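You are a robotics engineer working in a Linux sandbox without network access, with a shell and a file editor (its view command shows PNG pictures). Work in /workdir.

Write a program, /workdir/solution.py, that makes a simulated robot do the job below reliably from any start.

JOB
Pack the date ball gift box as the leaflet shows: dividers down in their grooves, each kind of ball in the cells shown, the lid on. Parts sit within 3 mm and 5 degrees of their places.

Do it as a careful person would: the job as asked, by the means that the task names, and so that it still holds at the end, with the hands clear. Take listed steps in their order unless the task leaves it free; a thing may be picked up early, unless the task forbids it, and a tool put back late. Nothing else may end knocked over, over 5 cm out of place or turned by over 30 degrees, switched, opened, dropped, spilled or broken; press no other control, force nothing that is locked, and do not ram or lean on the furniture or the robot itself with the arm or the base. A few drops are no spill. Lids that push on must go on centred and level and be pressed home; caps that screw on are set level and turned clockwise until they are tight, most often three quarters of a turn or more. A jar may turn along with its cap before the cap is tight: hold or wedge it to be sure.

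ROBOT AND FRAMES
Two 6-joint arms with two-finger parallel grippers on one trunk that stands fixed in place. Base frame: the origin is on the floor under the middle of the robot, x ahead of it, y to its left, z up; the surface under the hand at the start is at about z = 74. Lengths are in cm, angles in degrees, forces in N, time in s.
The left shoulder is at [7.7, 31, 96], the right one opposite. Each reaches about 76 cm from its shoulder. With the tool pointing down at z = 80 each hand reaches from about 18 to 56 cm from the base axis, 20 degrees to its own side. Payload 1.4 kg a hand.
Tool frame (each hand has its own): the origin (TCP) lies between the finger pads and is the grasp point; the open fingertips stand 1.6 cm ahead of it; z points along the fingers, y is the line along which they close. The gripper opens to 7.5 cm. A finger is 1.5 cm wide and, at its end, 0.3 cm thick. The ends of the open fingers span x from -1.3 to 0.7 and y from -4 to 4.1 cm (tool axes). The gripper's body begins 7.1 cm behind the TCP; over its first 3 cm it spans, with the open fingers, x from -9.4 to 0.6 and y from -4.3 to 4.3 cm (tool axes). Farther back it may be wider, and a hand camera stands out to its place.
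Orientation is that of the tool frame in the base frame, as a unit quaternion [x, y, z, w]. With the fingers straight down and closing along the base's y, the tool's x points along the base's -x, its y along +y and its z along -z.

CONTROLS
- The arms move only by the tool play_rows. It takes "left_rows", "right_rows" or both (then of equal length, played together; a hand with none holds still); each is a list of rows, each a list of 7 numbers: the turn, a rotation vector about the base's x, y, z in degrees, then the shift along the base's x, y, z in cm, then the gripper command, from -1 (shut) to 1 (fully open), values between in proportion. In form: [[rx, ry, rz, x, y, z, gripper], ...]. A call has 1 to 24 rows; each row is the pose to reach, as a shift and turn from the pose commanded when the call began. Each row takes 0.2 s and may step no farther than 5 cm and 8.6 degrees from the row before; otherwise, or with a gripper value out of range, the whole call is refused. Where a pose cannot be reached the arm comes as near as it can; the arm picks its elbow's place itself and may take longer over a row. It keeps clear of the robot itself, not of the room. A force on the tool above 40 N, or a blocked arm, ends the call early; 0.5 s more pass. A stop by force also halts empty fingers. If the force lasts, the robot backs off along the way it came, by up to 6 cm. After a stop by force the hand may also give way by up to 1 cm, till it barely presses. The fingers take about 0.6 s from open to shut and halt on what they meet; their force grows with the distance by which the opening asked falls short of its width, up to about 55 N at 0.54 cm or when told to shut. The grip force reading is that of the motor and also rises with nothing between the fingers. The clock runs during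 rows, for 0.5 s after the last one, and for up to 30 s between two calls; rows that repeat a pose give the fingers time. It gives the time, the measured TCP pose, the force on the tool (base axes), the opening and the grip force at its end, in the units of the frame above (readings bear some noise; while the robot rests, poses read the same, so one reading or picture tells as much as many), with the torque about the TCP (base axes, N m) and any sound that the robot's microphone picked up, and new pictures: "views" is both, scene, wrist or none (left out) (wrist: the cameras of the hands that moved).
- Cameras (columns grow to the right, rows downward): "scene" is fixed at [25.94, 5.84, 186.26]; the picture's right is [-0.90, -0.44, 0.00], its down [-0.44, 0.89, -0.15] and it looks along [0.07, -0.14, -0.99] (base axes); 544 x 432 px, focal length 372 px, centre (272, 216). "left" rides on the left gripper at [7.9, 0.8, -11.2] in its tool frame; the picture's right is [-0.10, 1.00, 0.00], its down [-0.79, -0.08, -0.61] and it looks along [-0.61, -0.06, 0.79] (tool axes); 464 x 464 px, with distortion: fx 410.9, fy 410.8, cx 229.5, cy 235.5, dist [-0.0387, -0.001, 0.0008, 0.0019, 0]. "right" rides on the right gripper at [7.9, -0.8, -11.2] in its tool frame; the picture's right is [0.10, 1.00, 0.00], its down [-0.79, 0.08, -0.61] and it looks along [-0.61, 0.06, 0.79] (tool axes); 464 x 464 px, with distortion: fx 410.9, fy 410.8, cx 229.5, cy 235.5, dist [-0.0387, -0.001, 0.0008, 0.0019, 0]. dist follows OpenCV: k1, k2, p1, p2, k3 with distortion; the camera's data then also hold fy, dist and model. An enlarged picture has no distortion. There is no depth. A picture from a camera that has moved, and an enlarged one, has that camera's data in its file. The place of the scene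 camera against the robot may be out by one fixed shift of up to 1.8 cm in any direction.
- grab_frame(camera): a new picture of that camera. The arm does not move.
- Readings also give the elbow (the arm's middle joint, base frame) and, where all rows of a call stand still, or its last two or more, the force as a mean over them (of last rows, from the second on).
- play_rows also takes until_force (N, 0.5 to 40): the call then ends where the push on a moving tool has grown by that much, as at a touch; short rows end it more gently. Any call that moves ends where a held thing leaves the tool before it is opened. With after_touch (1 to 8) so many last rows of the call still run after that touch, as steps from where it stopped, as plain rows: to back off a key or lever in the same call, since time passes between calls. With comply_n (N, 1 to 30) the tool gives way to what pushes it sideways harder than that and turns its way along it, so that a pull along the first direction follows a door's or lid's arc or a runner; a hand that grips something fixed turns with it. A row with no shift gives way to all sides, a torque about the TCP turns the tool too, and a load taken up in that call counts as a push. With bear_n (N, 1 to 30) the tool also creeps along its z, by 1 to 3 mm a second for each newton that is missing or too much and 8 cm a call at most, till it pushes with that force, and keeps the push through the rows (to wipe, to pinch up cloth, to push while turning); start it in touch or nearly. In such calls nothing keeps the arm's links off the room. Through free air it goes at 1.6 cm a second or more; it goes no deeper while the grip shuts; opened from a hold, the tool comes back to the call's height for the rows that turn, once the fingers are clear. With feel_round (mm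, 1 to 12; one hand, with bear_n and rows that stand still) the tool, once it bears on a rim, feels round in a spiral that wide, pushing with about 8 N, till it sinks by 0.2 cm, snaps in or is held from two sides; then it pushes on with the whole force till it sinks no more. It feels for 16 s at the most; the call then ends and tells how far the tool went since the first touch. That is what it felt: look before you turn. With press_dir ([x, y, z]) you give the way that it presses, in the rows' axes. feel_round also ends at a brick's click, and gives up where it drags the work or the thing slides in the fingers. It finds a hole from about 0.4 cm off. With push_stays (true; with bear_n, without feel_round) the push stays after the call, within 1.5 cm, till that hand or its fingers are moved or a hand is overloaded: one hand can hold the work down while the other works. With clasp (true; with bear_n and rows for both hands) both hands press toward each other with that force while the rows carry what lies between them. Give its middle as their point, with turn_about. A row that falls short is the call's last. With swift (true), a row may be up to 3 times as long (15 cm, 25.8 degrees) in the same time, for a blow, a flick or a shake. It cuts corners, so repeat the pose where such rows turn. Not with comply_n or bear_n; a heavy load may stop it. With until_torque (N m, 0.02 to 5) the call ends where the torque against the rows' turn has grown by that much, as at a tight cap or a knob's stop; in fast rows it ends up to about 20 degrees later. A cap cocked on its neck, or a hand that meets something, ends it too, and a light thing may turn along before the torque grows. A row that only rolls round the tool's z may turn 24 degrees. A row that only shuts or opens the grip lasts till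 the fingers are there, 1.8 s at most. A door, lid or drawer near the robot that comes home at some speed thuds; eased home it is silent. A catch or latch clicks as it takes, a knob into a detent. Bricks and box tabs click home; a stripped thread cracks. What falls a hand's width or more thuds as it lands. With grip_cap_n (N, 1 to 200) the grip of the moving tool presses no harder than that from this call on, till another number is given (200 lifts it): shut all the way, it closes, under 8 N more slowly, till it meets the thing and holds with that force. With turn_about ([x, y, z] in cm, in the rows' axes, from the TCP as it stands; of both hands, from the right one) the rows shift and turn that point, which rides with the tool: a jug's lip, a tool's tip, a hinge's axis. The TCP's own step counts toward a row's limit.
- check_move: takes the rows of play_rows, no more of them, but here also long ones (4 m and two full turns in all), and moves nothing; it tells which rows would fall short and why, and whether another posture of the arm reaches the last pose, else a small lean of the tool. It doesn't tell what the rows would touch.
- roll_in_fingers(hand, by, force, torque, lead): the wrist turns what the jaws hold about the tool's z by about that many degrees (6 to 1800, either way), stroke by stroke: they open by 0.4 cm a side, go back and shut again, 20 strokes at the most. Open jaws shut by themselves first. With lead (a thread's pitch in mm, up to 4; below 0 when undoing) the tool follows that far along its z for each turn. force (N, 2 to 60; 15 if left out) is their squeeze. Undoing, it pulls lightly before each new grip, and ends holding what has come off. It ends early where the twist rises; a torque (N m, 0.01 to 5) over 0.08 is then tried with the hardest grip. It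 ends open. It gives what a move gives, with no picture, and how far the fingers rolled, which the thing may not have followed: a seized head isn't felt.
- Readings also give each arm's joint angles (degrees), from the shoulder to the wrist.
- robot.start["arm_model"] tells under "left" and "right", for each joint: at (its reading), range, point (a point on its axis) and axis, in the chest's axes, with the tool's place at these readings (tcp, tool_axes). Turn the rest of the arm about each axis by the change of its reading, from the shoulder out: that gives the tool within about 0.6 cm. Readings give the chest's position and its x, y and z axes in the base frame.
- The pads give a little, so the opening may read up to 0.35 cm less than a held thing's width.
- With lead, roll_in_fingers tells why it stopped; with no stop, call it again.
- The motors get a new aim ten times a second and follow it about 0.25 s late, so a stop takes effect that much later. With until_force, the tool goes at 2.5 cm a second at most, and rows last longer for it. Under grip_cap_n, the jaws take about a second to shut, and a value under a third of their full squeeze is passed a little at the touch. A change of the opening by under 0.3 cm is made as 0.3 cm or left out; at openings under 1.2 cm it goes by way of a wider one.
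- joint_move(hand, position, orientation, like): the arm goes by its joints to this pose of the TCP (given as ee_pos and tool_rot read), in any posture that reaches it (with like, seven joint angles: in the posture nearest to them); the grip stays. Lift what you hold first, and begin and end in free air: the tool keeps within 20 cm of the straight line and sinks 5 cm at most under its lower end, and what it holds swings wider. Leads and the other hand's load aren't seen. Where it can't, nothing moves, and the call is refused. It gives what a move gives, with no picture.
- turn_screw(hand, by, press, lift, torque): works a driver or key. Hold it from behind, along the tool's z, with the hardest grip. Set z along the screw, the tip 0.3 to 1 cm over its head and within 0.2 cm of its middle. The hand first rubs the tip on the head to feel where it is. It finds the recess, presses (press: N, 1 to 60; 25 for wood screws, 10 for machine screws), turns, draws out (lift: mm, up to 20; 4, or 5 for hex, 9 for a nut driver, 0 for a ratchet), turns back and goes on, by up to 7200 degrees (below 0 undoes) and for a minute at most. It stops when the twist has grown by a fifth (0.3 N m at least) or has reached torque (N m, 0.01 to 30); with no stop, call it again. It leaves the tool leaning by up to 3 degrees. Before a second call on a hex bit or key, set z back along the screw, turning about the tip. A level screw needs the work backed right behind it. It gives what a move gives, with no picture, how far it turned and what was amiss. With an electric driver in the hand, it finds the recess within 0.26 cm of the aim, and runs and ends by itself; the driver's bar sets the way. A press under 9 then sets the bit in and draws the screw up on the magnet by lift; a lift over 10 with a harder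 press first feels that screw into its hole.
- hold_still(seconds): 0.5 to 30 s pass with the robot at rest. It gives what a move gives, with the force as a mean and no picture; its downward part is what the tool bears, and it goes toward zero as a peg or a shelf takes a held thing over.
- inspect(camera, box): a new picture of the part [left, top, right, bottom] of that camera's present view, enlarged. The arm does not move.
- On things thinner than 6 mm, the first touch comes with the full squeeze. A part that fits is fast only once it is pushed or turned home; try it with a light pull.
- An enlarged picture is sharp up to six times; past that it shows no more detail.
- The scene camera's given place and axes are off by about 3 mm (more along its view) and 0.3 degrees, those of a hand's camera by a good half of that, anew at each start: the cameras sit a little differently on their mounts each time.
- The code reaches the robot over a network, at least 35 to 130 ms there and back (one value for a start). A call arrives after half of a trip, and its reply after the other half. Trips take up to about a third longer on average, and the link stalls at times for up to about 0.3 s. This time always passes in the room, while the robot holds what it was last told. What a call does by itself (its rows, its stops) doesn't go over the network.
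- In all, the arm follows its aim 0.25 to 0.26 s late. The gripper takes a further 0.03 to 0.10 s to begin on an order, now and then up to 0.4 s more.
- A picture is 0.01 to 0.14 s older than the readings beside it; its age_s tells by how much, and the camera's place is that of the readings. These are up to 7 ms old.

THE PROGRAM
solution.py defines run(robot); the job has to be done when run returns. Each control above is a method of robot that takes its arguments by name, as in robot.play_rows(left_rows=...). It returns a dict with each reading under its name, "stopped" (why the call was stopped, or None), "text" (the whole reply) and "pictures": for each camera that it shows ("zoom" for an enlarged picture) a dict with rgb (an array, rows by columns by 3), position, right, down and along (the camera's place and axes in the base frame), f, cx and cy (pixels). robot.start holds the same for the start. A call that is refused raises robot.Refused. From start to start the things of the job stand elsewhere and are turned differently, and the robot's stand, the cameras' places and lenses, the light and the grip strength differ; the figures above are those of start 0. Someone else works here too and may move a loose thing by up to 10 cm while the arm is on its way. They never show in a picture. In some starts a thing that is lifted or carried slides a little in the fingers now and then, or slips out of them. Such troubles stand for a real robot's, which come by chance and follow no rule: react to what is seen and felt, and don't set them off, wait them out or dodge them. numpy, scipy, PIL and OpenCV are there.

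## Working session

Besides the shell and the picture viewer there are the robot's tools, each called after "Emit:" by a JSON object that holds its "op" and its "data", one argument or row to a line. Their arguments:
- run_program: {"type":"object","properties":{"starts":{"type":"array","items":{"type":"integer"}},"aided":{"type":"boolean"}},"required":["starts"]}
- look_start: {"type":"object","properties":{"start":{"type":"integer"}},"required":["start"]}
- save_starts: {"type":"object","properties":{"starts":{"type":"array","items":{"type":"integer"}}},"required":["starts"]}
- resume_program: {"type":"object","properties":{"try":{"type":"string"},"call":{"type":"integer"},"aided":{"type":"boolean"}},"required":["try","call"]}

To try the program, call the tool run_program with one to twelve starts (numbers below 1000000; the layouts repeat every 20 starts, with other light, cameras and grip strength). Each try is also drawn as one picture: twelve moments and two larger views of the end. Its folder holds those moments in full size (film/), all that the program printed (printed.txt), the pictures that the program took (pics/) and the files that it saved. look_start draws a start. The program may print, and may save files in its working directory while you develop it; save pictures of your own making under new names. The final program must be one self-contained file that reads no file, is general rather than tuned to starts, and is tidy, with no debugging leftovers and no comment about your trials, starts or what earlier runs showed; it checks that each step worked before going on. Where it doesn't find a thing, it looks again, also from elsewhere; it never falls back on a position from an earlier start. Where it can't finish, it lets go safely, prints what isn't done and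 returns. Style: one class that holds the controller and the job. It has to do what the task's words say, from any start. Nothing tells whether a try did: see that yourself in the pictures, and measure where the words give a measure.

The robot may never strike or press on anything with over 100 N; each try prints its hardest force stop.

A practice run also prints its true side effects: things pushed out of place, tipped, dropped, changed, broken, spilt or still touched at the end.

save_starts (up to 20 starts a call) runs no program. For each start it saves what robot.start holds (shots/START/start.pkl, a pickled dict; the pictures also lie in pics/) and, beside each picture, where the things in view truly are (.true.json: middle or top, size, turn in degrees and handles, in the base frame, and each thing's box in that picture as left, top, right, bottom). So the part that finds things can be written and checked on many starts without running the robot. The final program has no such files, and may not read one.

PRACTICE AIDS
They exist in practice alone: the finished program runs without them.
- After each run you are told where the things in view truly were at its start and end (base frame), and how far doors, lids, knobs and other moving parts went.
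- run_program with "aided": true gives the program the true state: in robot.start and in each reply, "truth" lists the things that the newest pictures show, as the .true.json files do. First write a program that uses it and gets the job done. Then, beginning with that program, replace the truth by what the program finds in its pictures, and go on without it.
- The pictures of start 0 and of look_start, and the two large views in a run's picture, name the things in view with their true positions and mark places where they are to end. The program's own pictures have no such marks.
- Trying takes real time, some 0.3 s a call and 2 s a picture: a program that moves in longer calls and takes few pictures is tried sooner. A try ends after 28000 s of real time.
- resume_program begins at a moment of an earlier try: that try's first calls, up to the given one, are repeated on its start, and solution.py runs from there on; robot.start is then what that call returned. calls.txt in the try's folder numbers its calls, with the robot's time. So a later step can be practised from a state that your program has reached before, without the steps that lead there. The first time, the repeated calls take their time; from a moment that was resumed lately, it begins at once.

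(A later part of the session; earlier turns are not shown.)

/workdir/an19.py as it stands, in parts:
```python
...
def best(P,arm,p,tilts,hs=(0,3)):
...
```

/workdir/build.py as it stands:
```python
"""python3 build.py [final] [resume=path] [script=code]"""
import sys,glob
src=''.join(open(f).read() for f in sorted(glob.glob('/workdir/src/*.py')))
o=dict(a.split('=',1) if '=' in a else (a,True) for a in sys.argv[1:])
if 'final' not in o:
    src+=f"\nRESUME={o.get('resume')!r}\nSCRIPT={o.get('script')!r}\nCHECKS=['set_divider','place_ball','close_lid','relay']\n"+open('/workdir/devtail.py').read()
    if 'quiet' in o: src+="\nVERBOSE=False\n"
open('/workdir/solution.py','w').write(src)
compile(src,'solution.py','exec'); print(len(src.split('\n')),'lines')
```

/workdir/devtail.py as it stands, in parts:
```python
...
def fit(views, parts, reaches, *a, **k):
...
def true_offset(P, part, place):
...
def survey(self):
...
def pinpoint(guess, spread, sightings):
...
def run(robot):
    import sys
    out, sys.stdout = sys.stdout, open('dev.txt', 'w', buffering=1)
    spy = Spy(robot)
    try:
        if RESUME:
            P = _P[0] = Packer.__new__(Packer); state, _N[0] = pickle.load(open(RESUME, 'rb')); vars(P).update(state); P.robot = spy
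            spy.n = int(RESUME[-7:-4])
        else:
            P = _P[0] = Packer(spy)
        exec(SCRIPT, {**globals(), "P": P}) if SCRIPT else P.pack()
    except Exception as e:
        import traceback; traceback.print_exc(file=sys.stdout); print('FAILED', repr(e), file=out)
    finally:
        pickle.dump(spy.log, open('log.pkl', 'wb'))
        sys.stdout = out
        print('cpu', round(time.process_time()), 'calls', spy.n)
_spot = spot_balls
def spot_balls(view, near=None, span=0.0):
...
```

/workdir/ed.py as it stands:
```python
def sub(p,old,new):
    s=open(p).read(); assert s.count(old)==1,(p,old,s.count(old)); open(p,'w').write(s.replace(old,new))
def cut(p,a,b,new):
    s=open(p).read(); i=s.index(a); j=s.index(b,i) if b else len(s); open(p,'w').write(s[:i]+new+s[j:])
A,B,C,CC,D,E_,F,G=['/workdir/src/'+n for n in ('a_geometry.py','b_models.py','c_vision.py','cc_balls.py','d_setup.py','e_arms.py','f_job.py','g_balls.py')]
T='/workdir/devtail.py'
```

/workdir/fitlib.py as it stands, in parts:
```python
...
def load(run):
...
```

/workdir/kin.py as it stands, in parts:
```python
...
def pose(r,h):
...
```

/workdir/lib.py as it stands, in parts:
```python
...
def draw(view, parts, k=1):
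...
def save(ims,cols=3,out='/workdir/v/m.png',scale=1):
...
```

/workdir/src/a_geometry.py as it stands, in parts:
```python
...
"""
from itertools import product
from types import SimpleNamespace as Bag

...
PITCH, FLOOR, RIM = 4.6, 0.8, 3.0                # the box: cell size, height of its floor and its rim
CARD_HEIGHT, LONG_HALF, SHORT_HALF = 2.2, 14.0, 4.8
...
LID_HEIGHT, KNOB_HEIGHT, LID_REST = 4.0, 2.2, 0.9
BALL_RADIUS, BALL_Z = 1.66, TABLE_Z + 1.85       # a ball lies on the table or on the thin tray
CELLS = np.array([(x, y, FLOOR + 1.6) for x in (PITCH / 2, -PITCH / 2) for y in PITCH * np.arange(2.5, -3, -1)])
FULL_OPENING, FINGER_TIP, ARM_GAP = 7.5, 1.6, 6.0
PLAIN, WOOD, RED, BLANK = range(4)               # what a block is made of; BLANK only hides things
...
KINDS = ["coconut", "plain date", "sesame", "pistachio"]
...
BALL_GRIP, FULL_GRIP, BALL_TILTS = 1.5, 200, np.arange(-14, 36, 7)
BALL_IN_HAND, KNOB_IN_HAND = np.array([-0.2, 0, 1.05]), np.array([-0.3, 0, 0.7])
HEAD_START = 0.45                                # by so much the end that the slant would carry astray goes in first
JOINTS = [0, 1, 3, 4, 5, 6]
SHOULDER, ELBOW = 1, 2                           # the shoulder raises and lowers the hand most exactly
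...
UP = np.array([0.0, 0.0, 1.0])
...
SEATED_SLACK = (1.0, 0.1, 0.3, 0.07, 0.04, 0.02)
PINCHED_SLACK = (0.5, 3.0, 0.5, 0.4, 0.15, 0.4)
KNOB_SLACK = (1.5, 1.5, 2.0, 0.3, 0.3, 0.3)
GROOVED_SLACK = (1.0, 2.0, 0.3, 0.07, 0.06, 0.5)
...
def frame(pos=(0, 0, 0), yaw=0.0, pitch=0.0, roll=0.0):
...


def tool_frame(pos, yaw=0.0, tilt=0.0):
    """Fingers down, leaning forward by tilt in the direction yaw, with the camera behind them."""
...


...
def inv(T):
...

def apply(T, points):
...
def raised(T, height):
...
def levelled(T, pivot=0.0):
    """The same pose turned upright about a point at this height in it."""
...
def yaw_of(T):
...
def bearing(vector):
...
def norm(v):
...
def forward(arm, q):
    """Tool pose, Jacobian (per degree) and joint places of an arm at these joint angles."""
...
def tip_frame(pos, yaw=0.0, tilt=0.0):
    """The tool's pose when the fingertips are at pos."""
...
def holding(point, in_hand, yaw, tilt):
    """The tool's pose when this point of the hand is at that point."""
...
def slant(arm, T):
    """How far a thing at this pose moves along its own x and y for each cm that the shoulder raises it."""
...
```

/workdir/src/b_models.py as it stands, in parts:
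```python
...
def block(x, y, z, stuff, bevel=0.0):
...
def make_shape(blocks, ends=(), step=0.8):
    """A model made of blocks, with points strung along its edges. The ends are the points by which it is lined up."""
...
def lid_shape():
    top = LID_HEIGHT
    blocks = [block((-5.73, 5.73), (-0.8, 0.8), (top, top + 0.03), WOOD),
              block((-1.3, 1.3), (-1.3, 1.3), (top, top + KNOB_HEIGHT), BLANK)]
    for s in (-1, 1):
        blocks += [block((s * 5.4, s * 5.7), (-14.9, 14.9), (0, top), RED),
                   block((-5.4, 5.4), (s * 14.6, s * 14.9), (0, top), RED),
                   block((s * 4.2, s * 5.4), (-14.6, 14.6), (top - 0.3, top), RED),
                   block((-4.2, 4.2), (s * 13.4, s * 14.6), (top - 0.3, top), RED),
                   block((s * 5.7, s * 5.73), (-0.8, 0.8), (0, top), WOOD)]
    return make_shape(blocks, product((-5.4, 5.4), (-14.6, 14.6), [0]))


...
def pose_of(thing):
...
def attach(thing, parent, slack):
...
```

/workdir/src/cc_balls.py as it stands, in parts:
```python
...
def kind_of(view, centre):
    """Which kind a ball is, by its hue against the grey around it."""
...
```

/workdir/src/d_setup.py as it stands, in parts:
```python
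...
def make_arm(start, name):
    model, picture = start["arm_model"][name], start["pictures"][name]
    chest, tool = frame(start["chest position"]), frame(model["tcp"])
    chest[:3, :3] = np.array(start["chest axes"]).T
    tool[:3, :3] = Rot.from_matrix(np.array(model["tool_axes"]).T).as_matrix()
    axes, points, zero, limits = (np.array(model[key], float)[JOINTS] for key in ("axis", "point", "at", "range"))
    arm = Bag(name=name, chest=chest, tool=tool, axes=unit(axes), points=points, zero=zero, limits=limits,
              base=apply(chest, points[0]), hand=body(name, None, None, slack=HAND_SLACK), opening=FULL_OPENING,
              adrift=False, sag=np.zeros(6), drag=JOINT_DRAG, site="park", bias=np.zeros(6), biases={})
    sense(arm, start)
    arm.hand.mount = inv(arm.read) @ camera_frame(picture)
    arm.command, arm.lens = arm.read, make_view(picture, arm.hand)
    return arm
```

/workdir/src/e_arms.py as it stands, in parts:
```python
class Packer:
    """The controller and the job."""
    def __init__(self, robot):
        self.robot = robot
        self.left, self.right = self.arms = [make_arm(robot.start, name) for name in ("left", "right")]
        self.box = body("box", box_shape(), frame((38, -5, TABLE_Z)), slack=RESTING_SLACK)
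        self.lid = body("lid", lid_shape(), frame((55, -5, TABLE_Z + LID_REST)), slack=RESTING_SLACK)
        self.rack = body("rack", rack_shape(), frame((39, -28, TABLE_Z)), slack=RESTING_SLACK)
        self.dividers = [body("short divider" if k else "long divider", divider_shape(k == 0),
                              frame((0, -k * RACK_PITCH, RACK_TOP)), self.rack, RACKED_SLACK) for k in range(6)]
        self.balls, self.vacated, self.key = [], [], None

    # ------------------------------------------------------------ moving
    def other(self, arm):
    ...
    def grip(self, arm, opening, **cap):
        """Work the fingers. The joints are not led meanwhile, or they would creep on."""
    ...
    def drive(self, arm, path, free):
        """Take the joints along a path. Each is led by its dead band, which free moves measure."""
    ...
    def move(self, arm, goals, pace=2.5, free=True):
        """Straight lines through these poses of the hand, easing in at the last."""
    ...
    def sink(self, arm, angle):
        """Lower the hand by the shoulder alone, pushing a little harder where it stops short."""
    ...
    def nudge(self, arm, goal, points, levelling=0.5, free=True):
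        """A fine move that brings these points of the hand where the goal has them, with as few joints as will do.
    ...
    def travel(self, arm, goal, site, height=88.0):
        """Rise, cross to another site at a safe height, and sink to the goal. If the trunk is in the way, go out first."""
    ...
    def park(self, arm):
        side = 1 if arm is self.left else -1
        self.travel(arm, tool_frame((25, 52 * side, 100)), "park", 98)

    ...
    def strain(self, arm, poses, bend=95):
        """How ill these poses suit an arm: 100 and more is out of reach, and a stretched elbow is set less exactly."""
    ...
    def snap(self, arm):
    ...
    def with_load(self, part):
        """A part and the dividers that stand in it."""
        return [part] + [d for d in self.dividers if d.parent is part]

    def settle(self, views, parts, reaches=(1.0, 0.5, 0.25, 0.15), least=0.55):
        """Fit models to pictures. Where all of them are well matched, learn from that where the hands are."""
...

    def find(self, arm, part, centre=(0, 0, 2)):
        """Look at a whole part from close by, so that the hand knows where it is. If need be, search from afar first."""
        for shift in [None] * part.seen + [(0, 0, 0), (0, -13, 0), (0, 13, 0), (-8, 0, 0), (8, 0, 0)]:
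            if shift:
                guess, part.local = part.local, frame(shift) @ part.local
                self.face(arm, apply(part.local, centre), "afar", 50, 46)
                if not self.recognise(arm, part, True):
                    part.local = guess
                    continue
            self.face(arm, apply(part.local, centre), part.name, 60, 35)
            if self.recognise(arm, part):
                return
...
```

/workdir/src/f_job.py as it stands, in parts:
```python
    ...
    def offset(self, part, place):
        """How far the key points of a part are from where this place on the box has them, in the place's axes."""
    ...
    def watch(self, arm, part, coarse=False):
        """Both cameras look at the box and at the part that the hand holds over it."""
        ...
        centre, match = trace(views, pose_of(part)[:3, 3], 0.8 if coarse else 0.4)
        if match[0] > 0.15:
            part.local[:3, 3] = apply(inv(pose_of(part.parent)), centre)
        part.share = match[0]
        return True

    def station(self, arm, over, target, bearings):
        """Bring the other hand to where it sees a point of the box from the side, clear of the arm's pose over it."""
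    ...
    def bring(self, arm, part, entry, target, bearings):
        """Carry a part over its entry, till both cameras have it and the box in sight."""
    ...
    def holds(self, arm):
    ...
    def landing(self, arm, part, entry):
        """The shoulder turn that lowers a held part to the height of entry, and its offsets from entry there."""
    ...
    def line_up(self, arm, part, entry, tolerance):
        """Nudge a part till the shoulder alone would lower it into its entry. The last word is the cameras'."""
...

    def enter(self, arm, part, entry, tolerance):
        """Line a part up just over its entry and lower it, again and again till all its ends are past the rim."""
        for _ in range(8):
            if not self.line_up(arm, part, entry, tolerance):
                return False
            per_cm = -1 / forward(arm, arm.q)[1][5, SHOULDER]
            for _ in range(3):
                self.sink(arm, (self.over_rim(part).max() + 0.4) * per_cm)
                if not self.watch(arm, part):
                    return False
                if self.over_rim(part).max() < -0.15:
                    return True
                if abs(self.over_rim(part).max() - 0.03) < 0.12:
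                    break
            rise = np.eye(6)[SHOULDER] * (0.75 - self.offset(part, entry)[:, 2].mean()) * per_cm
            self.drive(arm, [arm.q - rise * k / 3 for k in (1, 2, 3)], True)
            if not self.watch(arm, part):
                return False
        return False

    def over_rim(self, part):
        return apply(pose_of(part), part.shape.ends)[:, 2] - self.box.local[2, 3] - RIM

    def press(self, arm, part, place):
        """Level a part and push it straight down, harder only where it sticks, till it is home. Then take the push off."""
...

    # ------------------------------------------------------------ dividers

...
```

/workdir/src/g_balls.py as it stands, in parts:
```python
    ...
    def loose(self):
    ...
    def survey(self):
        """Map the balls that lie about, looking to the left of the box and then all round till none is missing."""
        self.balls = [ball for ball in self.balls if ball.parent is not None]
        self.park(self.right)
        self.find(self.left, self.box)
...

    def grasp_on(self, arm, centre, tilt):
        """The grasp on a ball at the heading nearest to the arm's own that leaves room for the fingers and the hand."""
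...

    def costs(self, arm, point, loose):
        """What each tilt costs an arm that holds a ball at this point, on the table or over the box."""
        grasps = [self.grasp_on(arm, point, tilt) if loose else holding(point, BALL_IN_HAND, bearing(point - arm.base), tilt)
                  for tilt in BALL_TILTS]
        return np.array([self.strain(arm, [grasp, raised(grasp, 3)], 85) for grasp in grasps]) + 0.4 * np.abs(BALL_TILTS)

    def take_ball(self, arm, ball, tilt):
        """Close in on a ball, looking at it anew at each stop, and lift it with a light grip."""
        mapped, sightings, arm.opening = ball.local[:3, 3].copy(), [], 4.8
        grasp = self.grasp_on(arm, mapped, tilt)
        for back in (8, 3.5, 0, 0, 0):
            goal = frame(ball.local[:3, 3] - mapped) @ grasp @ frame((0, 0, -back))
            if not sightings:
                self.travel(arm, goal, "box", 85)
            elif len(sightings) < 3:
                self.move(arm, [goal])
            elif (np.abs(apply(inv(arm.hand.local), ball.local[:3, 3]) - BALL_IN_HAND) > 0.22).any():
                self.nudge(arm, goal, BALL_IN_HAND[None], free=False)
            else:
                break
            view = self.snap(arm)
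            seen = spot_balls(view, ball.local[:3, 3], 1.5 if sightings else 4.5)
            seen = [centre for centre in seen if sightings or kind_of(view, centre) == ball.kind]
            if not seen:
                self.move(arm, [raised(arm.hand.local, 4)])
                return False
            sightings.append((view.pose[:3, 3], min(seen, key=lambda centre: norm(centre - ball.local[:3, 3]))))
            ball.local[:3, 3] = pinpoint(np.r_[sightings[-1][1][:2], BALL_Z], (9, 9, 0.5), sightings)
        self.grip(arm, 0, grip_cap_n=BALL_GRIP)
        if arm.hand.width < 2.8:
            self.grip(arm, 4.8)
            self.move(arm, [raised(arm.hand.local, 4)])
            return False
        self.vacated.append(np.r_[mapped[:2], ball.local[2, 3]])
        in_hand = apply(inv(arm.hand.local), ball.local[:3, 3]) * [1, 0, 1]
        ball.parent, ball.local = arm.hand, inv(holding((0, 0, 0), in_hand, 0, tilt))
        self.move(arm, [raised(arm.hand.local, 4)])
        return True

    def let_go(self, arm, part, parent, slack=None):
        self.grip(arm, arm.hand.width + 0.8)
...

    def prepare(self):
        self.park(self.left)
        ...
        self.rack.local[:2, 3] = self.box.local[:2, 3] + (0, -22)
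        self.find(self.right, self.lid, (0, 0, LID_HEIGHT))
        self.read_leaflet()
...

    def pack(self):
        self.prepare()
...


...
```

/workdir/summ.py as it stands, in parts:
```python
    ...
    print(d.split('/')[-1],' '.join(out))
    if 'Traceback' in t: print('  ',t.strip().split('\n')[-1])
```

```bash
cd /workdir && cat lib.py | head -40; for s in 11 9 6; do echo == $s; awk '/== close_lid/{f=1} f' runs/029_start$s/dev.txt | grep -v '^  [lr] c' | cut -c1-150 | head -22; done
```

```text
import sys,time,pickle,json,glob,copy
for f in sorted(glob.glob('/workdir/src/[a-d]*.py')): exec(open(f).read())
np.set_printoptions(precision=2,suppress=True,linewidth=170)
def draw(view, parts, k=1):
    im = cv2.resize(view.rgb.astype(np.uint8), None, fx=k, fy=k, interpolation=cv2.INTER_CUBIC)
    e = edges(aimed(view), parts)
    for p, h, t in zip(e.pixel, e.half, e.tone):
        a, b = ((p - 0.5 * h + .5) * k - .5) * 16, ((p + 0.5 * h + .5) * k - .5) * 16
        cv2.line(im, tuple(a.astype(int)), tuple(b.astype(int)), [(0, 255, 0), (0, 0, 255), (0, 255, 255)][t], 1, cv2.LINE_AA, 4)
    return im
def loadfit(run,n):
    views,parts,reaches,a,k=pickle.load(open(glob.glob(f'/workdir/runs/{run:03d}_*/fit{n:03d}.pkl')[0],'rb'))
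    for v in views: v.rgb=v.rgb.astype(np.float32)
    return views,parts,reaches
def save(ims,cols=3,out='/workdir/v/m.png',scale=1):
    h=max(i.shape[0] for i in ims);w=max(i.shape[1] for i in ims);rows=-(-len(ims)//cols)
    W=np.zeros((h*rows,w*cols,3),np.uint8)
    for k,i in enumerate(ims): W[h*(k//cols):h*(k//cols)+i.shape[0],w*(k%cols):w*(k%cols)+i.shape[1]]=np.clip(i,0,255) if i.ndim==3 else i[...,None]
    if scale!=1: W=cv2.resize(W,None,fx=scale,fy=scale,interpolation=cv2.INTER_AREA)
    cv2.imwrite(out,W[...,::-1])
def truth(st):
    things=[]
    for f in sorted(glob.glob(f'/workdir/shots/{st}/pics/*.true.json')):
        for t in json.load(open(f))['things']:
            if not any(t['name']==u['name'] and t['centre']==u['centre'] for u in things): things.append(t)
    return things
def true_frame(st,name,z=74):
    b=[t for t in truth(st) if t['name']==name]
    return frame((*b[0]['centre'][:2],z),wrap(b[0]['yaw']+90,180)) if b else None
def packer(st):
    for f in sorted(glob.glob('/workdir/src/[e-z]*.py'))[:0]: pass
    exec(''.join(open(f).read() for f in sorted(glob.glob('/workdir/src/[e-z]*.py'))),globals())
    P=Packer(Bag(start=pickle.load(open(f'/workdir/shots/{st}/start.pkl','rb'))))
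    P.box.local=true_frame(st,'wooden gift box')
    return P
== 11
== close_lid
 fit178 c256 0.0s lid:190/0.88 r=0.88[ 0.06  0.01 -0.01 -0.07 -0.09 -0.02]
 fit179 c256 0.0s lid:191/0.88 r=0.88[-0.   -0.04 -0.01 -0.02 -0.    0.03]
 fit180 c256 0.0s lid:191/0.88 r=0.88[-0.07  0.05 -0.32 -0.08 -1.7   0.  ]
 fit181 c256 0.0s lid:191/0.88 r=0.88[ 0.12 -0.07  0.04 -0.02 -0.05 -0.  ]
 fit182 c256 0.0s lid:190/0.88 r=0.88[ 0.19  0.02  0.3  -0.06  1.51 -0.03]
 fit183 c256 0.0s lid:191/0.88 r=0.88[-0.13 -0.04 -0.05 -0.02  0.05  0.03]
 fit184 c256 0.0s lid:190/0.88 r=0.88[-0.01  0.01 -0.01  0.    0.    0.01]
 fit185 c259 0.0s lid:69/0.70 r=0.70[-0.05 -0.19  0.04  0.09 -0.27 -0.22]
 fit186 c261 0.0s lid:44/0.47 r=0.47[ 0.25 -0.71 -0.17  0.13 -0.13 -0.06]
 fit187 c264 0.0s lid:171/0.74 r=0.74[-0.44  0.81  0.    0.17  0.19  0.05]
 fit188 c264 0.0s lid:171/0.74 r=0.74[0.   0.06 0.01 0.01 0.   0.03]
 fit189 c264 0.0s lid:179/0.77 r=0.77[-0.53  0.89 -0.38  0.18 -1.41  0.07]
 fit190 c264 0.0s lid:171/0.74 r=0.74[ 0.09 -0.02  0.05 -0.   -0.03  0.01]
 fit191 c264 0.0s lid:178/0.77 r=0.77[-0.37  0.86  0.38  0.18  1.79  0.06]
 fit192 c264 0.0s lid:170/0.74 r=0.74[-0.07 -0.   -0.03 -0.    0.03  0.02]
 fit193 c264 0.0s lid:173/0.75 r=0.75[-0.01  0.02 -0.01  0.    0.    0.  ]
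 fit194 c266 0.0s lid:69/0.69 r=0.69[ 0.14 -0.27  0.22  0.15 -0.17 -0.01]
 fit195 c268 0.0s lid:45/0.50 r=0.50[ 0.17 -0.6  -0.13  0.08 -0.13 -0.06]
 fit196 c271 0.0s lid:169/0.74 r=0.74[-0.42  0.75 -0.05  0.22  0.17  0.02]
 fit197 c271 0.0s lid:169/0.74 r=0.74[ 0.03  0.06  0.01  0.01 -0.01  0.03]
 fit198 c271 0.0s lid:165/0.77 r=0.77[-0.5   0.77 -0.42  0.22 -1.43  0.04]
== 9
== close_lid
 fit179 c242 0.0s lid:209/0.87 r=0.87[ 0.    0.05 -0.03 -0.06 -0.09  0.03]
 fit180 c242 0.0s lid:209/0.87 r=0.87[ 0.01 -0.02  0.   -0.01 -0.    0.01]
 fit181 c242 0.0s lid:213/0.88 r=0.88[ 0.1   0.05  0.28 -0.06  1.52  0.03]
 fit182 c242 0.0s lid:209/0.87 r=0.87[-0.09 -0.02 -0.03 -0.01  0.04  0.01]
 fit183 c242 0.0s lid:204/0.90 r=0.90[-0.11  0.05 -0.34 -0.06 -1.69  0.04]
 fit184 c242 0.0s lid:209/0.87 r=0.87[ 0.11 -0.02  0.03 -0.01 -0.05  0.01]
 fit185 c242 0.0s lid:209/0.87 r=0.87[ 0.01 -0.01  0.   -0.   -0.    0.  ]
 fit186 c245 0.0s lid:77/0.76 r=0.76[-0.07  0.17  0.06 -0.09  0.11 -0.13]
 fit187 c247 0.0s lid:54/0.61 r=0.61[ 0.14  0.06 -0.04  0.01 -0.06  0.04]
 fit188 c251 0.1s box:72/0.78 sho:5/0.56 l=0.70[ 0.7  -0.43  0.13  0.1  -0.42 -0.46]
 fit189 c251 0.1s box:194/0.81 sho:4/0.44 l=0.76[-0.01  0.06  0.01  0.03 -0.03 -0.02]
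 fit190 c251 0.0s box:46/0.55 sho:0/0.00 l=0.53[ 0.79 -0.39  0.14  0.16 -0.69 -0.38]
 fit191 c251 0.1s box:138/0.67 sho:0/0.00 l=0.62[-0.01  0.15 -0.02  0.06 -0.01  0.01]
 fit192 c251 0.0s box:62/0.72 sho:3/0.27 l=0.56[ 0.8  -0.53 -2.86  1.37 -0.97 -0.35]
 fit193 c251 0.1s box:176/0.77 sho:2/0.20 l=0.67[-0.11  0.2  -0.16  0.15 -0.03 -0.08]
 fit194 c251 0.0s box:216/0.85 sho:2/0.50 l=0.80[ 0.02  0.04  0.01  0.01 -0.    0.02]
 fit195 c253 0.2s box:297/0.87 lid:208/0.81 r=0.67[ 0.22 -0.15 -0.04  0.04  0.29  0.21] l=0.82[ 0.05 -0.04 -0.02 -0.01 -0.06  0.02]
align 4.59 [-1.16 -0.53  1.21 -1.07 -0.54 -0.47 -1.17 -0.58  0.47 -1.08 -0.59 -1.21]
align 1.1 [-0.16 -0.02 -0.03 -0.16 -0.02  0.07 -0.16 -0.02 -0.07 -0.16 -0.02  0.03]
align 1.01 [-0.22 -0.12 -0.01 -0.26 -0.12  0.06 -0.22 -0.11 -0.06 -0.26 -0.11  0.01]
align 1.28 [-0.02 -0.1   0.01 -0.01 -0.1  -0.01 -0.02 -0.1   0.01 -0.01 -0.1  -0.01]
== 6
== close_lid
 fit182 c300 0.0s lid:170/0.76 l=0.76[-0.45  0.91  0.86  0.04 -0.08  0.07]
 fit183 c300 0.0s lid:170/0.76 l=0.76[ 0.03  0.06  0.    0.01 -0.01  0.02]
 fit184 c300 0.0s lid:172/0.77 l=0.77[-0.32  0.9  -0.53  0.6   1.23  0.06]
 fit185 c300 0.0s lid:169/0.75 l=0.75[-0.08  0.07 -0.06  0.02  0.04  0.03]
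 fit186 c300 0.0s lid:88/0.38 l=0.38[-0.68  1.02 -1.2   0.18 -0.57  0.14]
 fit187 c300 0.0s lid:169/0.75 l=0.75[ 0.23 -0.05 -0.19 -0.1  -1.39 -0.05]
 fit188 c300 0.0s lid:170/0.76 l=0.76[ 0.    0.01 -0.    0.   -0.    0.  ]
 fit189 c303 0.0s lid:64/0.64 l=0.64[ 0.25  0.09  0.29 -0.23 -0.27  0.08]
 fit190 c305 0.0s lid:57/0.69 l=0.69[-0.   -0.04  0.    0.01 -0.02  0.04]
 fit191 c308 0.0s lid:58/0.66 l=0.66[-0.15  0.05  0.12  0.06  0.11 -0.02]
 fit192 c312 0.1s box:81/0.90 sho:4/0.57 r=0.74[ 0.3  -1.26  0.3  -0.69 -0.52  0.41]
 fit193 c312 0.1s box:179/0.78 sho:5/0.71 r=0.70[ 0.07 -0.06  0.01 -0.01 -0.02 -0.03]
 fit194 c312 0.1s box:50/0.57 sho:0/0.00 r=0.52[ 0.14 -1.56  0.2  -0.61 -0.63  0.22]
 fit195 c312 0.1s box:133/0.58 sho:0/0.00 r=0.54[ 0.42  0.31  0.15  0.02 -0.24  0.13]
 fit196 c312 0.1s box:77/0.88 sho:5/0.62 r=0.72[ 0.26 -1.2  -1.52 -1.54 -1.19  0.42]
 fit197 c312 0.1s box:172/0.76 sho:6/0.86 r=0.69[ 0.07 -0.09  0.03 -0.02 -0.03 -0.02]
 fit198 c312 0.1s box:79/0.89 sho:2/0.67 r=0.74[ 0.34 -1.28  0.44 -0.59 -0.16  0.4 ]
 fit199 c312 0.1s box:177/0.77 sho:2/0.67 r=0.69[ 0.03 -0.01 -0.01  0.   -0.01 -0.01]
 fit200 c312 0.1s box:51/0.61 sho:0/0.00 r=0.58[ 0.14 -1.36  0.4  -1.02 -0.48  0.33]
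 fit201 c312 0.1s box:132/0.58 sho:0/0.00 r=0.54[ 0.26  0.15  0.08 -0.   -0.15  0.08]
 fit202 c312 0.0s box:49/0.67 sho:8/0.89 r=0.49[ 0.36 -1.43  0.42 -0.9  -0.44  0.26]
```

```bash
cd /workdir && cp -r src src_bak_030 && cat > t_win.py <<'EOF'
from lib import *
def lid2(inset):
    s=lid_shape(); b=s.blocks.tolist()+[block((-4.2+inset,4.2-inset),(-13.4+inset,13.4-inset),(LID_HEIGHT-0.2,LID_HEIGHT-0.1),BLANK)]
    return make_shape(b,product((-5.4, 5.4), (-14.6, 14.6), [0]))
ims=[]
for st,ns in ((11,(185,186,195,187)),(9,(187,195,197,200)),(6,(190,191,210))):
  for n in ns:
    row=[]
    for shape in (None,0.5,0.25):
        views,parts,reaches,a,k=pickle.load(open(f'runs/029_start{st}/fit{n:03d}.pkl','rb'))
        for v in views: v.rgb=v.rgb.astype(np.float32)
        lid=[p for p in parts if p.name=='lid']
        if not lid: continue
        if shape: lid[0].shape=lid2(shape)
        fit(views,parts,reaches,*a,**k)
        row.append(f'{lid[0].found}/{lid[0].share:.2f} '+','.join(f'{v.share:.2f}' for v in views))
        if (st,n) in ((11,186),(9,200)) and shape in (None,0.25): ims+= [draw(v,parts) for v in views]
    print(st,n,' | '.join(row))
save(ims,3)
EOF
python3 t_win.py
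```

```text
11 185 69/0.70 0.70 | 54/0.87 0.87 | 51/0.86 0.86
11 186 44/0.47 0.47 | 42/0.65 0.65 | 43/0.68 0.68
11 195 45/0.50 0.50 | 45/0.68 0.68 | 45/0.70 0.70
11 187 171/0.74 0.74 | 161/0.95 0.95 | 161/0.96 0.96
9 187 54/0.61 0.61 | 47/0.73 0.73 | 43/0.69 0.69
9 195 208/0.81 0.67,0.82 | 167/0.87 0.90,0.88 | 153/0.91 0.90,0.91
9 197 205/0.82 0.64,0.80 | 167/0.86 0.83,0.85 | 157/0.90 0.83,0.87
9 200 148/0.73 0.53,0.68 | 145/0.78 0.71,0.88 | 141/0.78 0.70,0.89
6 190 57/0.69 0.69 | 50/0.98 0.98 | 50/0.98 0.98
6 191 58/0.66 0.66 | 53/0.95 0.95 | 53/0.96 0.96
6 210 148/0.85 0.56,0.60 | 145/0.91 0.83,0.73 | 144/0.92 0.83,0.74
```

View /workdir/v/m.png

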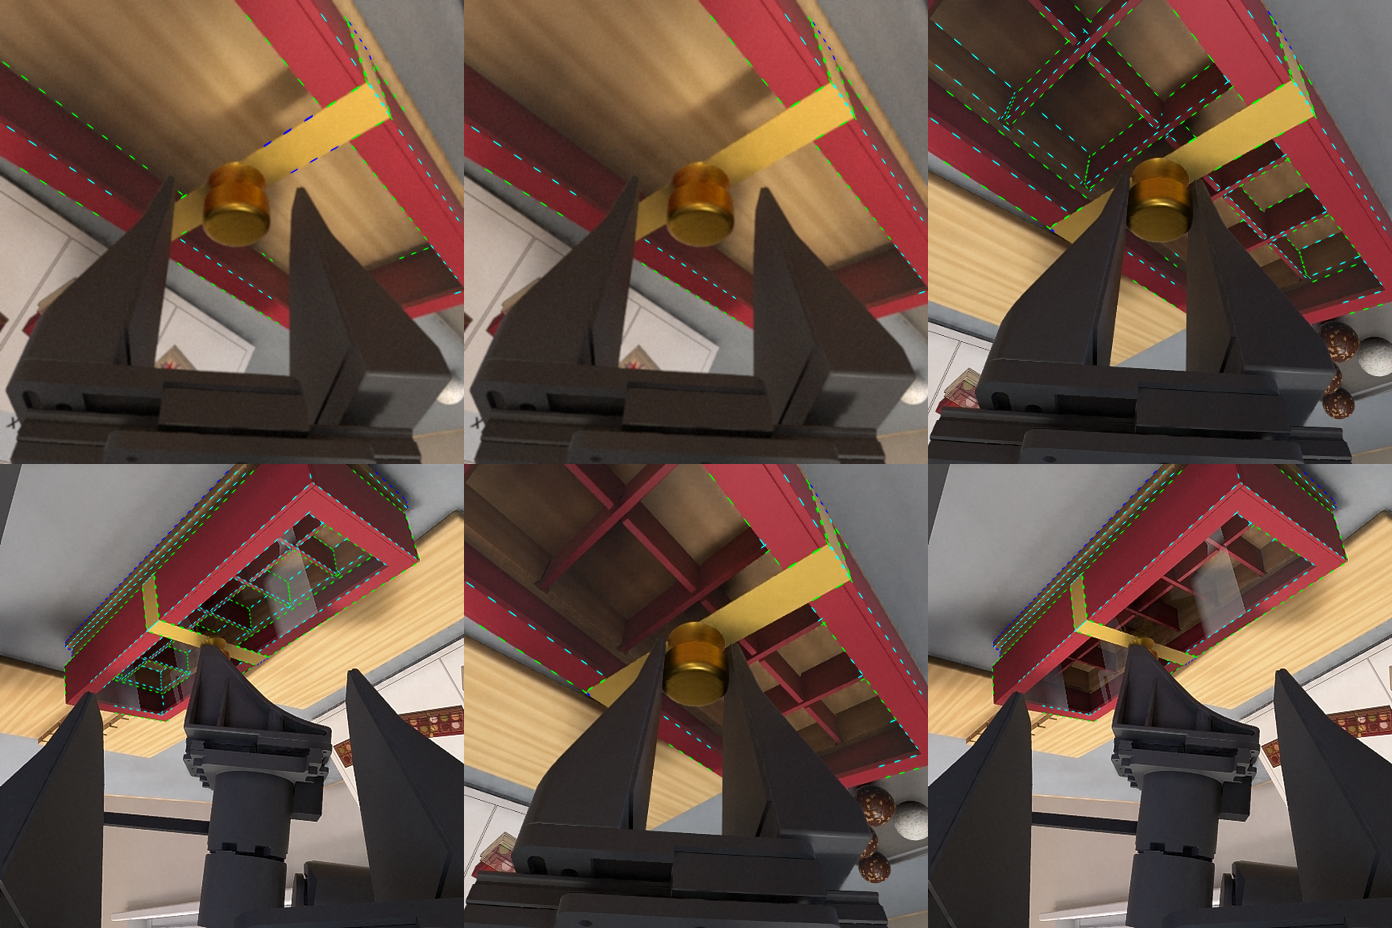

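```bash
cd /workdir && cat > t_win2.py <<'EOF'
from lib import *
def lid2(inset):
    s=lid_shape(); b=s.blocks.tolist()+[block((-4.2+inset,4.2-inset),(-13.4+inset,13.4-inset),(LID_HEIGHT-0.2,LID_HEIGHT-0.1),BLANK)]
    return make_shape(b,product((-5.4, 5.4), (-14.6, 14.6), [0]))
for d in ('029_start9','029_start3','029_start6','026_start11','026_start3'):
  fs=sorted(glob.glob(f'runs/{d}/fit*.pkl'))[-14:]
  for f in fs[::2]:
    row=[]
    for shape in (None,0.3):
        views,parts,reaches,a,k=pickle.load(open(f,'rb'))
        for v in views: v.rgb=v.rgb.astype(np.float32)
        lid=[p for p in parts if p.name=='lid']
        if not lid or len(views)<2: break
        if shape: lid[0].shape=lid2(shape)
        fit(views,parts,reaches,*a,**k)
        L=inv(parts[0].local)@pose_of(lid[0])
        row.append(f'{L[:3,3]} {yaw_of(L):.2f} {lid[0].share:.2f} '+','.join(f'{v.share:.2f}' for v in views))
    if row: print(d,f[-7:-4],' | '.join(row))
EOF
python3 t_win2.py
```

```text
029_start9 196 [0.11 0.28 3.93] 0.23 0.80 0.63,0.74 | [0.1  0.29 3.92] 0.20 0.89 0.81,0.84
029_start9 198 [-0.11 -0.12  2.6 ] -0.08 0.79 0.58,0.70 | [-0.11 -0.11  2.58] -0.08 0.82 0.68,0.87
029_start9 200 [-0.11 -0.1   1.97] -0.08 0.73 0.53,0.68 | [-0.12 -0.1   1.95] -0.04 0.78 0.70,0.89
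029_start3 202 [-0.64 -0.13  5.54] 0.13 0.68 0.66,0.73 | [-0.61 -0.15  5.5 ] 0.10 0.89 0.85,0.81
029_start3 204 [-0.11 -0.06  2.58] -0.11 0.83 0.58,0.61 | [-0.1  -0.08  2.56] -0.05 0.90 0.84,0.78
029_start3 206 [-0.11 -0.09  2.03] -0.12 0.80 0.54,0.54 | [-0.14 -0.09  2.05] 0.10 0.85 0.87,0.75
029_start6 217 [ 0.42 -0.25  3.96] 0.06 0.70 0.68,0.71 | [ 0.43 -0.25  3.92] -0.00 0.90 0.91,0.82
029_start6 219 [-0.11  0.1   2.54] 0.16 0.87 0.58,0.64 | [-0.1   0.13  2.53] -0.00 0.94 0.83,0.80
029_start6 221 [ 0.32 -0.2   4.08] -0.07 0.68 0.67,0.70 | [ 0.32 -0.2   4.06] -0.11 0.90 0.93,0.79
029_start6 223 [ 0.47 -0.25  4.03] 0.09 0.70 0.67,0.72 | [ 0.49 -0.25  4.  ] 0.04 0.92 0.88,0.86
029_start6 225 [-0.1   0.06  2.43] 0.04 0.86 0.57,0.64 | [-0.09  0.08  2.42] -0.09 0.94 0.82,0.83
029_start6 227 [ 0.32 -0.33  3.98] -0.13 0.72 0.68,0.71 | [ 0.32 -0.34  3.95] -0.19 0.93 0.92,0.82
029_start6 229 [-0.11  0.09  2.17] 0.16 0.87 0.55,0.59 | [-0.1   0.11  2.14] 0.11 0.93 0.81,0.76
026_start11 332 [0.3  0.24 3.53] -0.09 0.76 0.69,0.77 | [0.3  0.25 3.52] -0.06 0.87 0.77,0.82
026_start11 334 [-0.11 -0.13  2.53] -0.15 0.80 0.62,0.80 | [-0.1  -0.12  2.52] -0.08 0.85 0.72,0.87
026_start11 336 [0.2  0.18 3.44] 0.01 0.76 0.69,0.83 | [0.19 0.19 3.45] -0.01 0.85 0.73,0.93
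026_start11 342 [-0.15 -0.02  5.48] -0.13 0.85 0.76,0.86 | [-0.16 -0.01  5.48] -0.09 0.89 0.81,0.90
026_start11 344 [-0.11 -0.12  2.43] 0.01 0.79 0.62,0.78 | [-0.1  -0.11  2.4 ] 0.22 0.83 0.62,0.87
026_start3 328 [0.23 0.1  3.54] 0.04 0.68 0.57,0.69 | [0.21 0.1  3.57] 0.24 0.91 0.87,0.74
026_start3 330 [0.07 0.02 0.89] -0.12 0.83 0.57,0.73 | [0.08 0.02 0.82] 0.03 0.86 0.92,0.81
```

```bash
cd /workdir && cat > e1.py <<'EOF'
from ed import *
sub(B,'''              block((-1.3, 1.3), (-1.3, 1.3), (top, top + KNOB_HEIGHT), BLANK)]''','''              block((-1.3, 1.3), (-1.3, 1.3), (top, top + KNOB_HEIGHT), BLANK),
              block((-3.9, 3.9), (-13.1, 13.1), (top - 0.2, top - 0.1), BLANK)]''')
sub(A,'''HEAD_START = 0.45                                # by so much the end that the slant would carry astray goes in first
''','''CARD_HEAD_START, LID_HEAD_START = 0.45, 0.25     # by so much the end that a slanting way would carry astray goes in first
''')
sub(D,'''              adrift=False, sag''','''              side=1 if name == "left" else -1, pickup=None, adrift=False, sag''')
sub(E_,'''        self.balls, self.vacated, self.key = [], [], None
''','''        self.balls, self.vacated, self.failures, self.key = [], [], [], None
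''')
sub(E_,'''        side = 1 if arm is self.left else -1
        self.travel(arm, tool_frame((25, 52 * side, 100)), "park", 98)''','''        self.travel(arm, tool_frame((25, 52 * arm.side, 100)), "park", 98)''')
sub(E_,'''        """A part and the dividers that stand in it."""
        return [part] + [d for d in self.dividers if d.parent is part]''','''        """A part, and the dividers and the lid that sit in or on it."""
        return [part] + [other for other in self.dividers + [self.lid] if other.parent is part]''')
sub(E_,'''    def find(self, arm, part, centre=(0, 0, 2)):
        """Look at a whole part from close by, so that the hand knows where it is. If need be, search from afar first."""
''','''    def find(self, arm, part):
        """Look at a whole part from close by, so that the hand knows where it is. If need be, search from afar first."""
        centre = part.shape.points.mean(0)
''')
cut(F,'''    def enter(self''','''    def over_rim''','''    def enter(self, arm, part, entry, tolerance):
        """Line a part up just over its entry and lower it, again and again till all its ends are past the rim."""
        for _ in range(8):
            if not self.line_up(arm, part, entry, tolerance):
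                return False
            per_cm, height = -1 / forward(arm, arm.q)[1][5, SHOULDER], np.inf
            while self.over_rim(part) < height - 0.1:
                height = self.over_rim(part)
                self.sink(arm, (height + 0.4) * per_cm)
                if not self.watch(arm, part):
                    return False
                if self.over_rim(part) < -0.15:
                    return True
            rise = np.eye(6)[SHOULDER] * (0.75 - self.offset(part, entry)[:, 2].mean()) * per_cm
            self.drive(arm, [arm.q - rise * k / 3 for k in (1, 2, 3)], True)
            if not self.watch(arm, part):
                return False
        return False

''')
sub(F,'''        return apply(pose_of(part), part.shape.ends)[:, 2] - self.box.local[2, 3] - RIM''','''        """How far the highest end of a part is above the rim."""
        return apply(pose_of(part), part.shape.ends)[:, 2].max() - self.box.local[2, 3] - RIM''')
sub(F,'''        if match[0] > 0.15:
            part.local[:3, 3] = apply(inv(pose_of(part.parent)), centre)
        part.share = match[0]''','''        if match[0] > 0.15:
            part.local[:3, 3] = apply(inv(pose_of(part.parent)), centre)
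        part.share = match.sum()''')
cut(F,'''    # ------------------------------------------------------------ dividers''',None,'''    def back_off(self, arm, height=4.5):
        self.move(arm, [raised(arm.hand.local, height)])

    def clasp(self, arm, force, least):
        """Shut the fingers. If they meet nothing of this width, open them again and back off."""
        opening, arm.pickup = arm.opening, arm.hand.local
        self.grip(arm, 0, grip_cap_n=force)
        if arm.hand.width > least:
            return True
        self.grip(arm, opening)
        self.back_off(arm)
        return False

    def let_go(self, arm, part, room, parent, slack=None):
        self.grip(arm, arm.hand.width + room)
        attach(part, parent, slack)
        arm.pickup = None
        self.back_off(arm)

    def pinch(self, arm, part, grasp):
        """Take the lid by its knob, or a divider by its faces, which turn it into line with the pads."""
        arm.opening, parts = (4.4, [part]) if part is self.lid else (2.4, self.with_load(part.parent))
        for step, height in enumerate((3.5, 0, 0, 0)):
            goal = raised(levelled(pose_of(part), 0.4) @ grasp, height)
            if step < 2:
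                arrived = self.move(arm, [goal])
            elif (np.abs(apply(inv(goal), arm.hand.local[:3, 3])) > (0.4, 0.12, 0.25)).any():
                arrived = self.nudge(arm, goal, np.zeros((1, 3)), free=False)
            else:
                break
            if not (arrived and self.settle([self.snap(arm)], parts, least=0.45) and part.share > 0.45):
                self.back_off(arm)
                return False
        if not self.clasp(arm, FULL_GRIP, 0.1):
            return False
        if part is self.lid:
            attach(part, arm.hand, KNOB_SLACK)
        else:
            part.local = part.local @ frame(roll=-np.degrees(np.arcsin(pose_of(part)[2, 1])))
            attach(part, arm.hand, PINCHED_SLACK)
            held = inv(part.local)
            part.local = inv(tool_frame(held[:3, 3] * [1, 0, 1], 0, np.degrees(np.arctan2(held[0, 2], -held[2, 2]))))
        return True

    def fetch(self, arm, part, grasp, entry, target, bearings, tolerance):
        """Take a divider or the lid and set it into its entry. One that slips away is sought where it came from."""
        origin = part.parent, part.local, part.slack
        for _ in range(8):
            if part.parent is not arm.hand:
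                self.find(arm, part.parent or part)
                self.station(arm, entry @ grasp, target, bearings)
                if not self.pinch(arm, part, grasp):
                    continue
                self.back_off(arm)
            if self.bring(arm, part, entry, target, bearings) and self.enter(arm, part, entry, tolerance):
                return
            if not self.holds(arm):
                (part.parent, part.local, part.slack), arm.pickup = origin, None
        raise RuntimeError(f"the {part.name} could not be {'set in' if part.parent is arm.hand else 'taken'}")

    def seat(self, arm, part, grasp, place):
        """Press a part home, let go and look whether it is down. If not, take it and press again."""
        for _ in range(3):
            self.press(arm, part, place)
            self.let_go(arm, part, 1.1, self.box, GROOVED_SLACK)
            part.local[:2, 3] = place[:2, 3]
            seen = self.settle([self.snap(one) for one in self.arms], self.with_load(self.box), (0.6, 0.3, 0.15))
            if seen and part.share > 0.5 and self.offset(part, place)[:, 2].max() < 0.2:
                part.local, part.slack = place, SEATED_SLACK
                return
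            if not self.pinch(arm, part, grasp):
                break
        raise RuntimeError(f"the {part.name} is not down in its place")

    def set_divider(self, k):
        arm, divider = self.right, self.dividers[k]
        place = frame((0, PITCH * (k - 3), FLOOR)) if k else frame((0, 0, FLOOR), 90)
        pitch = -np.degrees(CARD_HEAD_START / np.ptp(divider.shape.ends))
        entry = raised(place, CARD_HEIGHT) @ frame(yaw=-pitch * slant(arm, self.box.local @ place)[1], pitch=pitch)
        target, bearings = ((0, place[1, 3], 3.8), (-70, -55, -40)) if k else ((0, 4, 3.8), (-25, -40, -10))
        grasps = [tip_frame((-PITCH / 2, 0, CARD_HEIGHT - 1.15), 0, tilt) for tilt in range(0, 36, 5)]
        costs = [self.strain(arm, [raised(self.box.local @ place @ grasp, h) for h in (2, 5)]) for grasp in grasps]
        grasp = grasps[np.argmin(costs + 2.5 * np.arange(len(costs)))]
        self.fetch(arm, divider, grasp, entry, target, bearings, (0.08, 0.07, 0.15))
        self.seat(arm, divider, grasp, place)

    def close_lid(self):
        lid, knob, options = self.lid, np.array([0, 0, LID_HEIGHT + KNOB_HEIGHT - 0.55]), []
        for arm, tilt in product(self.arms, range(0, 36, 7)):
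            grasp = holding(knob, KNOB_IN_HAND, bearing(self.box.local[:3, 3] - arm.base) - yaw_of(self.box.local), tilt)
            costs = [self.strain(arm, [raised(T @ grasp, h) for h in (0, 5)], bend)
                     for T, bend in ((lid.local, 55), (raised(self.box.local, RIM), 95))]
            options.append((sum(costs) + 0.5 * tilt, arm, grasp))
        _, arm, grasp = min(options, key=lambda option: option[0])
        pitch, roll = np.degrees(LID_HEAD_START / np.ptp(lid.shape.ends[:, :2], axis=0))
        entry = frame((0, 0, RIM + LID_HEAD_START / 2), 0, pitch, arm.side * roll)
        self.park(self.other(arm))
        self.fetch(arm, lid, grasp, entry, (0, 0, RIM), arm.side * np.array([45, 60, 30]), (0.1, 0.1, 0.2))
        self.seat(arm, lid, grasp, frame((0, 0, FLOOR)))

''')
sub(G,'''        self.balls = [ball for ball in self.balls if ball.parent is not None]
''','''        self.balls = [ball for ball in self.balls if ball.parent is self.box]
''')
cut(G,'''    def costs(self''','''    def prepare(self''','''    def costs(self, arm, point, loose):
        """What each tilt costs an arm that holds a ball at this point, on the table or over the box."""
        grasps = [self.grasp_on(arm, point, tilt) if loose else holding(point, BALL_IN_HAND, bearing(point - arm.base), tilt)
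                  for tilt in BALL_TILTS]
        failed = sum(25 * (np.abs(BALL_TILTS - tilt) < 10) for one, place, tilt in self.failures
                     if one is arm and norm(place - point) < 3)
        return np.array([self.strain(arm, [T, raised(T, 3)], 85) for T in grasps]) + 0.4 * np.abs(BALL_TILTS) + failed

    def close_in(self, arm, ball, tilt):
        """Bring the open fingers round a ball, looking at it anew at each stop."""
        mapped, sightings, arm.opening = ball.local[:3, 3].copy(), [], 4.8
        grasp = self.grasp_on(arm, mapped, tilt)
        for back in (8, 3.5, 0, 0, 0):
            goal = frame(ball.local[:3, 3] - mapped) @ grasp @ frame((0, 0, -back))
            if not sightings:
                arrived = self.travel(arm, goal, "box", 85)
            elif len(sightings) < 3:
                arrived = self.move(arm, [goal])
            elif (np.abs(apply(inv(arm.hand.local), ball.local[:3, 3]) - BALL_IN_HAND) > 0.22).any():
                arrived = self.nudge(arm, goal, BALL_IN_HAND[None], free=False)
            else:
                break
            view = self.snap(arm)
            seen = spot_balls(view, ball.local[:3, 3], 1.5 if sightings else 4.5)
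            seen = [centre for centre in seen if sightings or kind_of(view, centre) == ball.kind]
            if not (arrived and seen):
                self.back_off(arm)
                return False
            sightings.append((view.pose[:3, 3], min(seen, key=lambda centre: norm(centre - ball.local[:3, 3]))))
            ball.local[:3, 3] = pinpoint(np.r_[sightings[-1][1][:2], BALL_Z], (9, 9, 0.5), sightings)
        return True

    def take_ball(self, arm, ball, tilt):
        """Lift a ball with a light grip. A way that fails is noted, so that others are tried first."""
        mapped = ball.local[:3, 3].copy()
        if not (self.close_in(arm, ball, tilt) and self.clasp(arm, BALL_GRIP, 2.8)):
            self.failures.append((arm, mapped, tilt))
            return False
        self.vacated.append(np.r_[mapped[:2], ball.local[2, 3]])
        in_hand = apply(inv(arm.hand.local), ball.local[:3, 3]) * [1, 0, 1]
        ball.parent, ball.local = arm.hand, inv(holding((0, 0, 0), in_hand, 0, tilt))
        self.back_off(arm)
        return True

    def place_ball(self, arm, ball, tilt, cell):
        """Carry a ball over its cell, let it go with the fingertips just clear of the dividers, and look whether it is in."""
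        bearings = arm.side * np.array([70, 55, 40])
        heading = bearing(apply(self.box.local, CELLS[cell]) - arm.base) - yaw_of(self.box.local)
        if arm is self.right or self.right.site != "watch":
            self.park(self.other(arm))
        if not self.take_ball(arm, ball, tilt):
            return False
        for _ in range(4):
            lowest = apply(inv(ball.local), [(0.55, 0, FINGER_TIP), (-0.8, 0, FINGER_TIP)])[:, 2].min()
            entry = frame((*CELLS[cell, :2], RIM + 0.35 - lowest), heading)
            if arm is self.left:
                self.station(arm, entry @ inv(ball.local), entry[:3, 3], bearings)
            if self.bring(arm, ball, entry, entry[:3, 3], bearings) and self.line_up(arm, ball, entry, (0.1, 0.1, 1)):
                break
            if not self.holds(arm):
                arm.pickup = None
                return False
        else:
            raise RuntimeError("a ball could not be brought over its cell")
        self.sink(arm, self.landing(arm, ball, entry)[0])
        self.let_go(arm, ball, 0.55, self.box)
        ball.local = frame(CELLS[cell])
        seen = self.watch(arm, ball, True)
        print("rests", seen, ball.share, ball.local[:3, 3] - CELLS[cell], *true_offset(self, ball, frame(CELLS[cell])))  #DEV
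        return True

    def relay(self, kind):
        """The left hand lays a ball on a vacated spot that the right hand reaches."""
        arm, others = self.left, np.array([ball.local[:3, 3] for ball in self.loose()])
        spot = min(self.vacated, key=lambda p: self.costs(self.right, p, True).min() + 100 * max(0, 4.5 - norm(others - p).min()))
        there, balls = self.costs(arm, spot, True), [ball for ball in self.loose() if ball.kind == kind]
        costs = np.array([there + self.costs(arm, ball.local[:3, 3], True) for ball in balls])
        ball, tilt = balls[costs.min(1).argmin()], BALL_TILTS[costs.min(0).argmin()]
        self.park(self.right)
        if not self.take_ball(arm, ball, tilt):
            return False
        goal = self.grasp_on(arm, spot + 0.15 * UP, tilt) @ frame(BALL_IN_HAND - ball.local[:3, 3])
        self.travel(arm, raised(goal, 1.5), "box", goal[2, 3] + 5.5)
        self.move(arm, [goal], free=False)
        held = self.holds(arm)
        self.let_go(arm, ball, 0.8, None)
        return held

    def fill_row(self, cells):
        """Fill these cells, each time with the ball, the hand and the tilt that suit best."""
        for _ in range(24):
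            options = []
            for arm in self.arms:
                there = {cell: self.costs(arm, apply(self.box.local, CELLS[cell] + UP), False) for cell in cells}
                for ball in self.loose():
                    if fitting := [cell for cell in cells if self.key[cell] == ball.kind]:
                        here = self.costs(arm, ball.local[:3, 3], True)
                        options += [(cost, arm, ball, tilt, cell) for cell in fitting
                                    for cost, tilt in zip(np.maximum(here, there[cell]), BALL_TILTS)]
            if not options:
                raise RuntimeError(f"no {KINDS[self.key[cells[0]]]} ball was found")
            cost, arm, ball, tilt, cell = min(options, key=lambda o: o[0] + 0.3 * norm(o[2].local[:3, 3] - self.right.base))
            if cost > 45 and self.vacated:
                done = self.relay(ball.kind)
            elif done := self.place_ball(arm, ball, tilt, cell):
                cells.remove(cell)
            if not cells:
                return
            if not done:
                self.survey()
        raise RuntimeError("not all balls could be taken")

    # ------------------------------------------------------------ the whole job

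''')
sub(G,"self.find(self.right, self.lid, (0, 0, LID_HEIGHT))","self.find(self.right, self.lid)")
cut(G,'''    def pack(self''',None,'''    def withdraw(self):
        """Lay down what a hand still holds where it was taken, and clear both hands away."""
        for arm in sorted(self.arms, key=lambda one: one.pickup is not None):
            if arm.pickup is not None and arm.opening == 0 and self.holds(arm):
                self.travel(arm, raised(arm.pickup, 3), arm.site)
                self.move(arm, [raised(arm.pickup, 0.2)], free=False)
                self.grip(arm, arm.hand.width + 1)
            self.park(arm)

    def pack(self):
        steps = [("looking the things over", self.prepare), *((f"divider {k + 1}", partial(self.set_divider, k)) for k in range(6)),
                 ("finding the balls", self.survey), ("the far row", partial(self.fill_row, [0, 1, 2, 3, 4, 5])),
                 ("the near row", partial(self.fill_row, [6, 7, 8, 9, 10, 11])), ("the lid", self.close_lid)]
        try:
            while steps:
                steps[0][1]()
                steps.pop(0)
        except (RuntimeError, self.robot.Refused) as trouble:
            print(f"Stopped: {trouble}. Not done: {', '.join(name for name, _ in steps)}.")
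        self.withdraw()


def run(robot):
    Packer(robot).pack()
''')
sub(A,"from itertools import product\n","from functools import partial\nfrom itertools import product\n")
EOF
python3 e1.py && python3 build.py quiet && python3 - <<'EOF'
from lib import *
for f in (box_shape,lid_shape,rack_shape): print(f().points.mean(0))
EOF
```

```text
1533 lines
[0.   0.   1.59]
[ 0.   -0.    2.55]
[-0.   -7.72  1.26]
```

```bash
cd /workdir && cat > e2.py <<'EOF'
from ed import *
sub(F,"self.with_load(self.box), (0.6, 0.3, 0.15))\n            if seen","self.with_load(self.box), (0.6, 0.3, 0.15), 0.45)\n            if seen")
sub(T,"""        print('cpu', round""","""        print(*[l for l in open('dev.txt') if l.startswith('Stopped')], 'cpu', round""")
sub('/workdir/summ.py',"""    if 'Traceback' in t:""","""    for l in t.split('\\n'):
        if l.startswith('Stopped'): print('  ',l[:110])
    if 'Traceback' in t:""")
EOF
python3 e2.py && python3 build.py
```

```text
1531 lines
```

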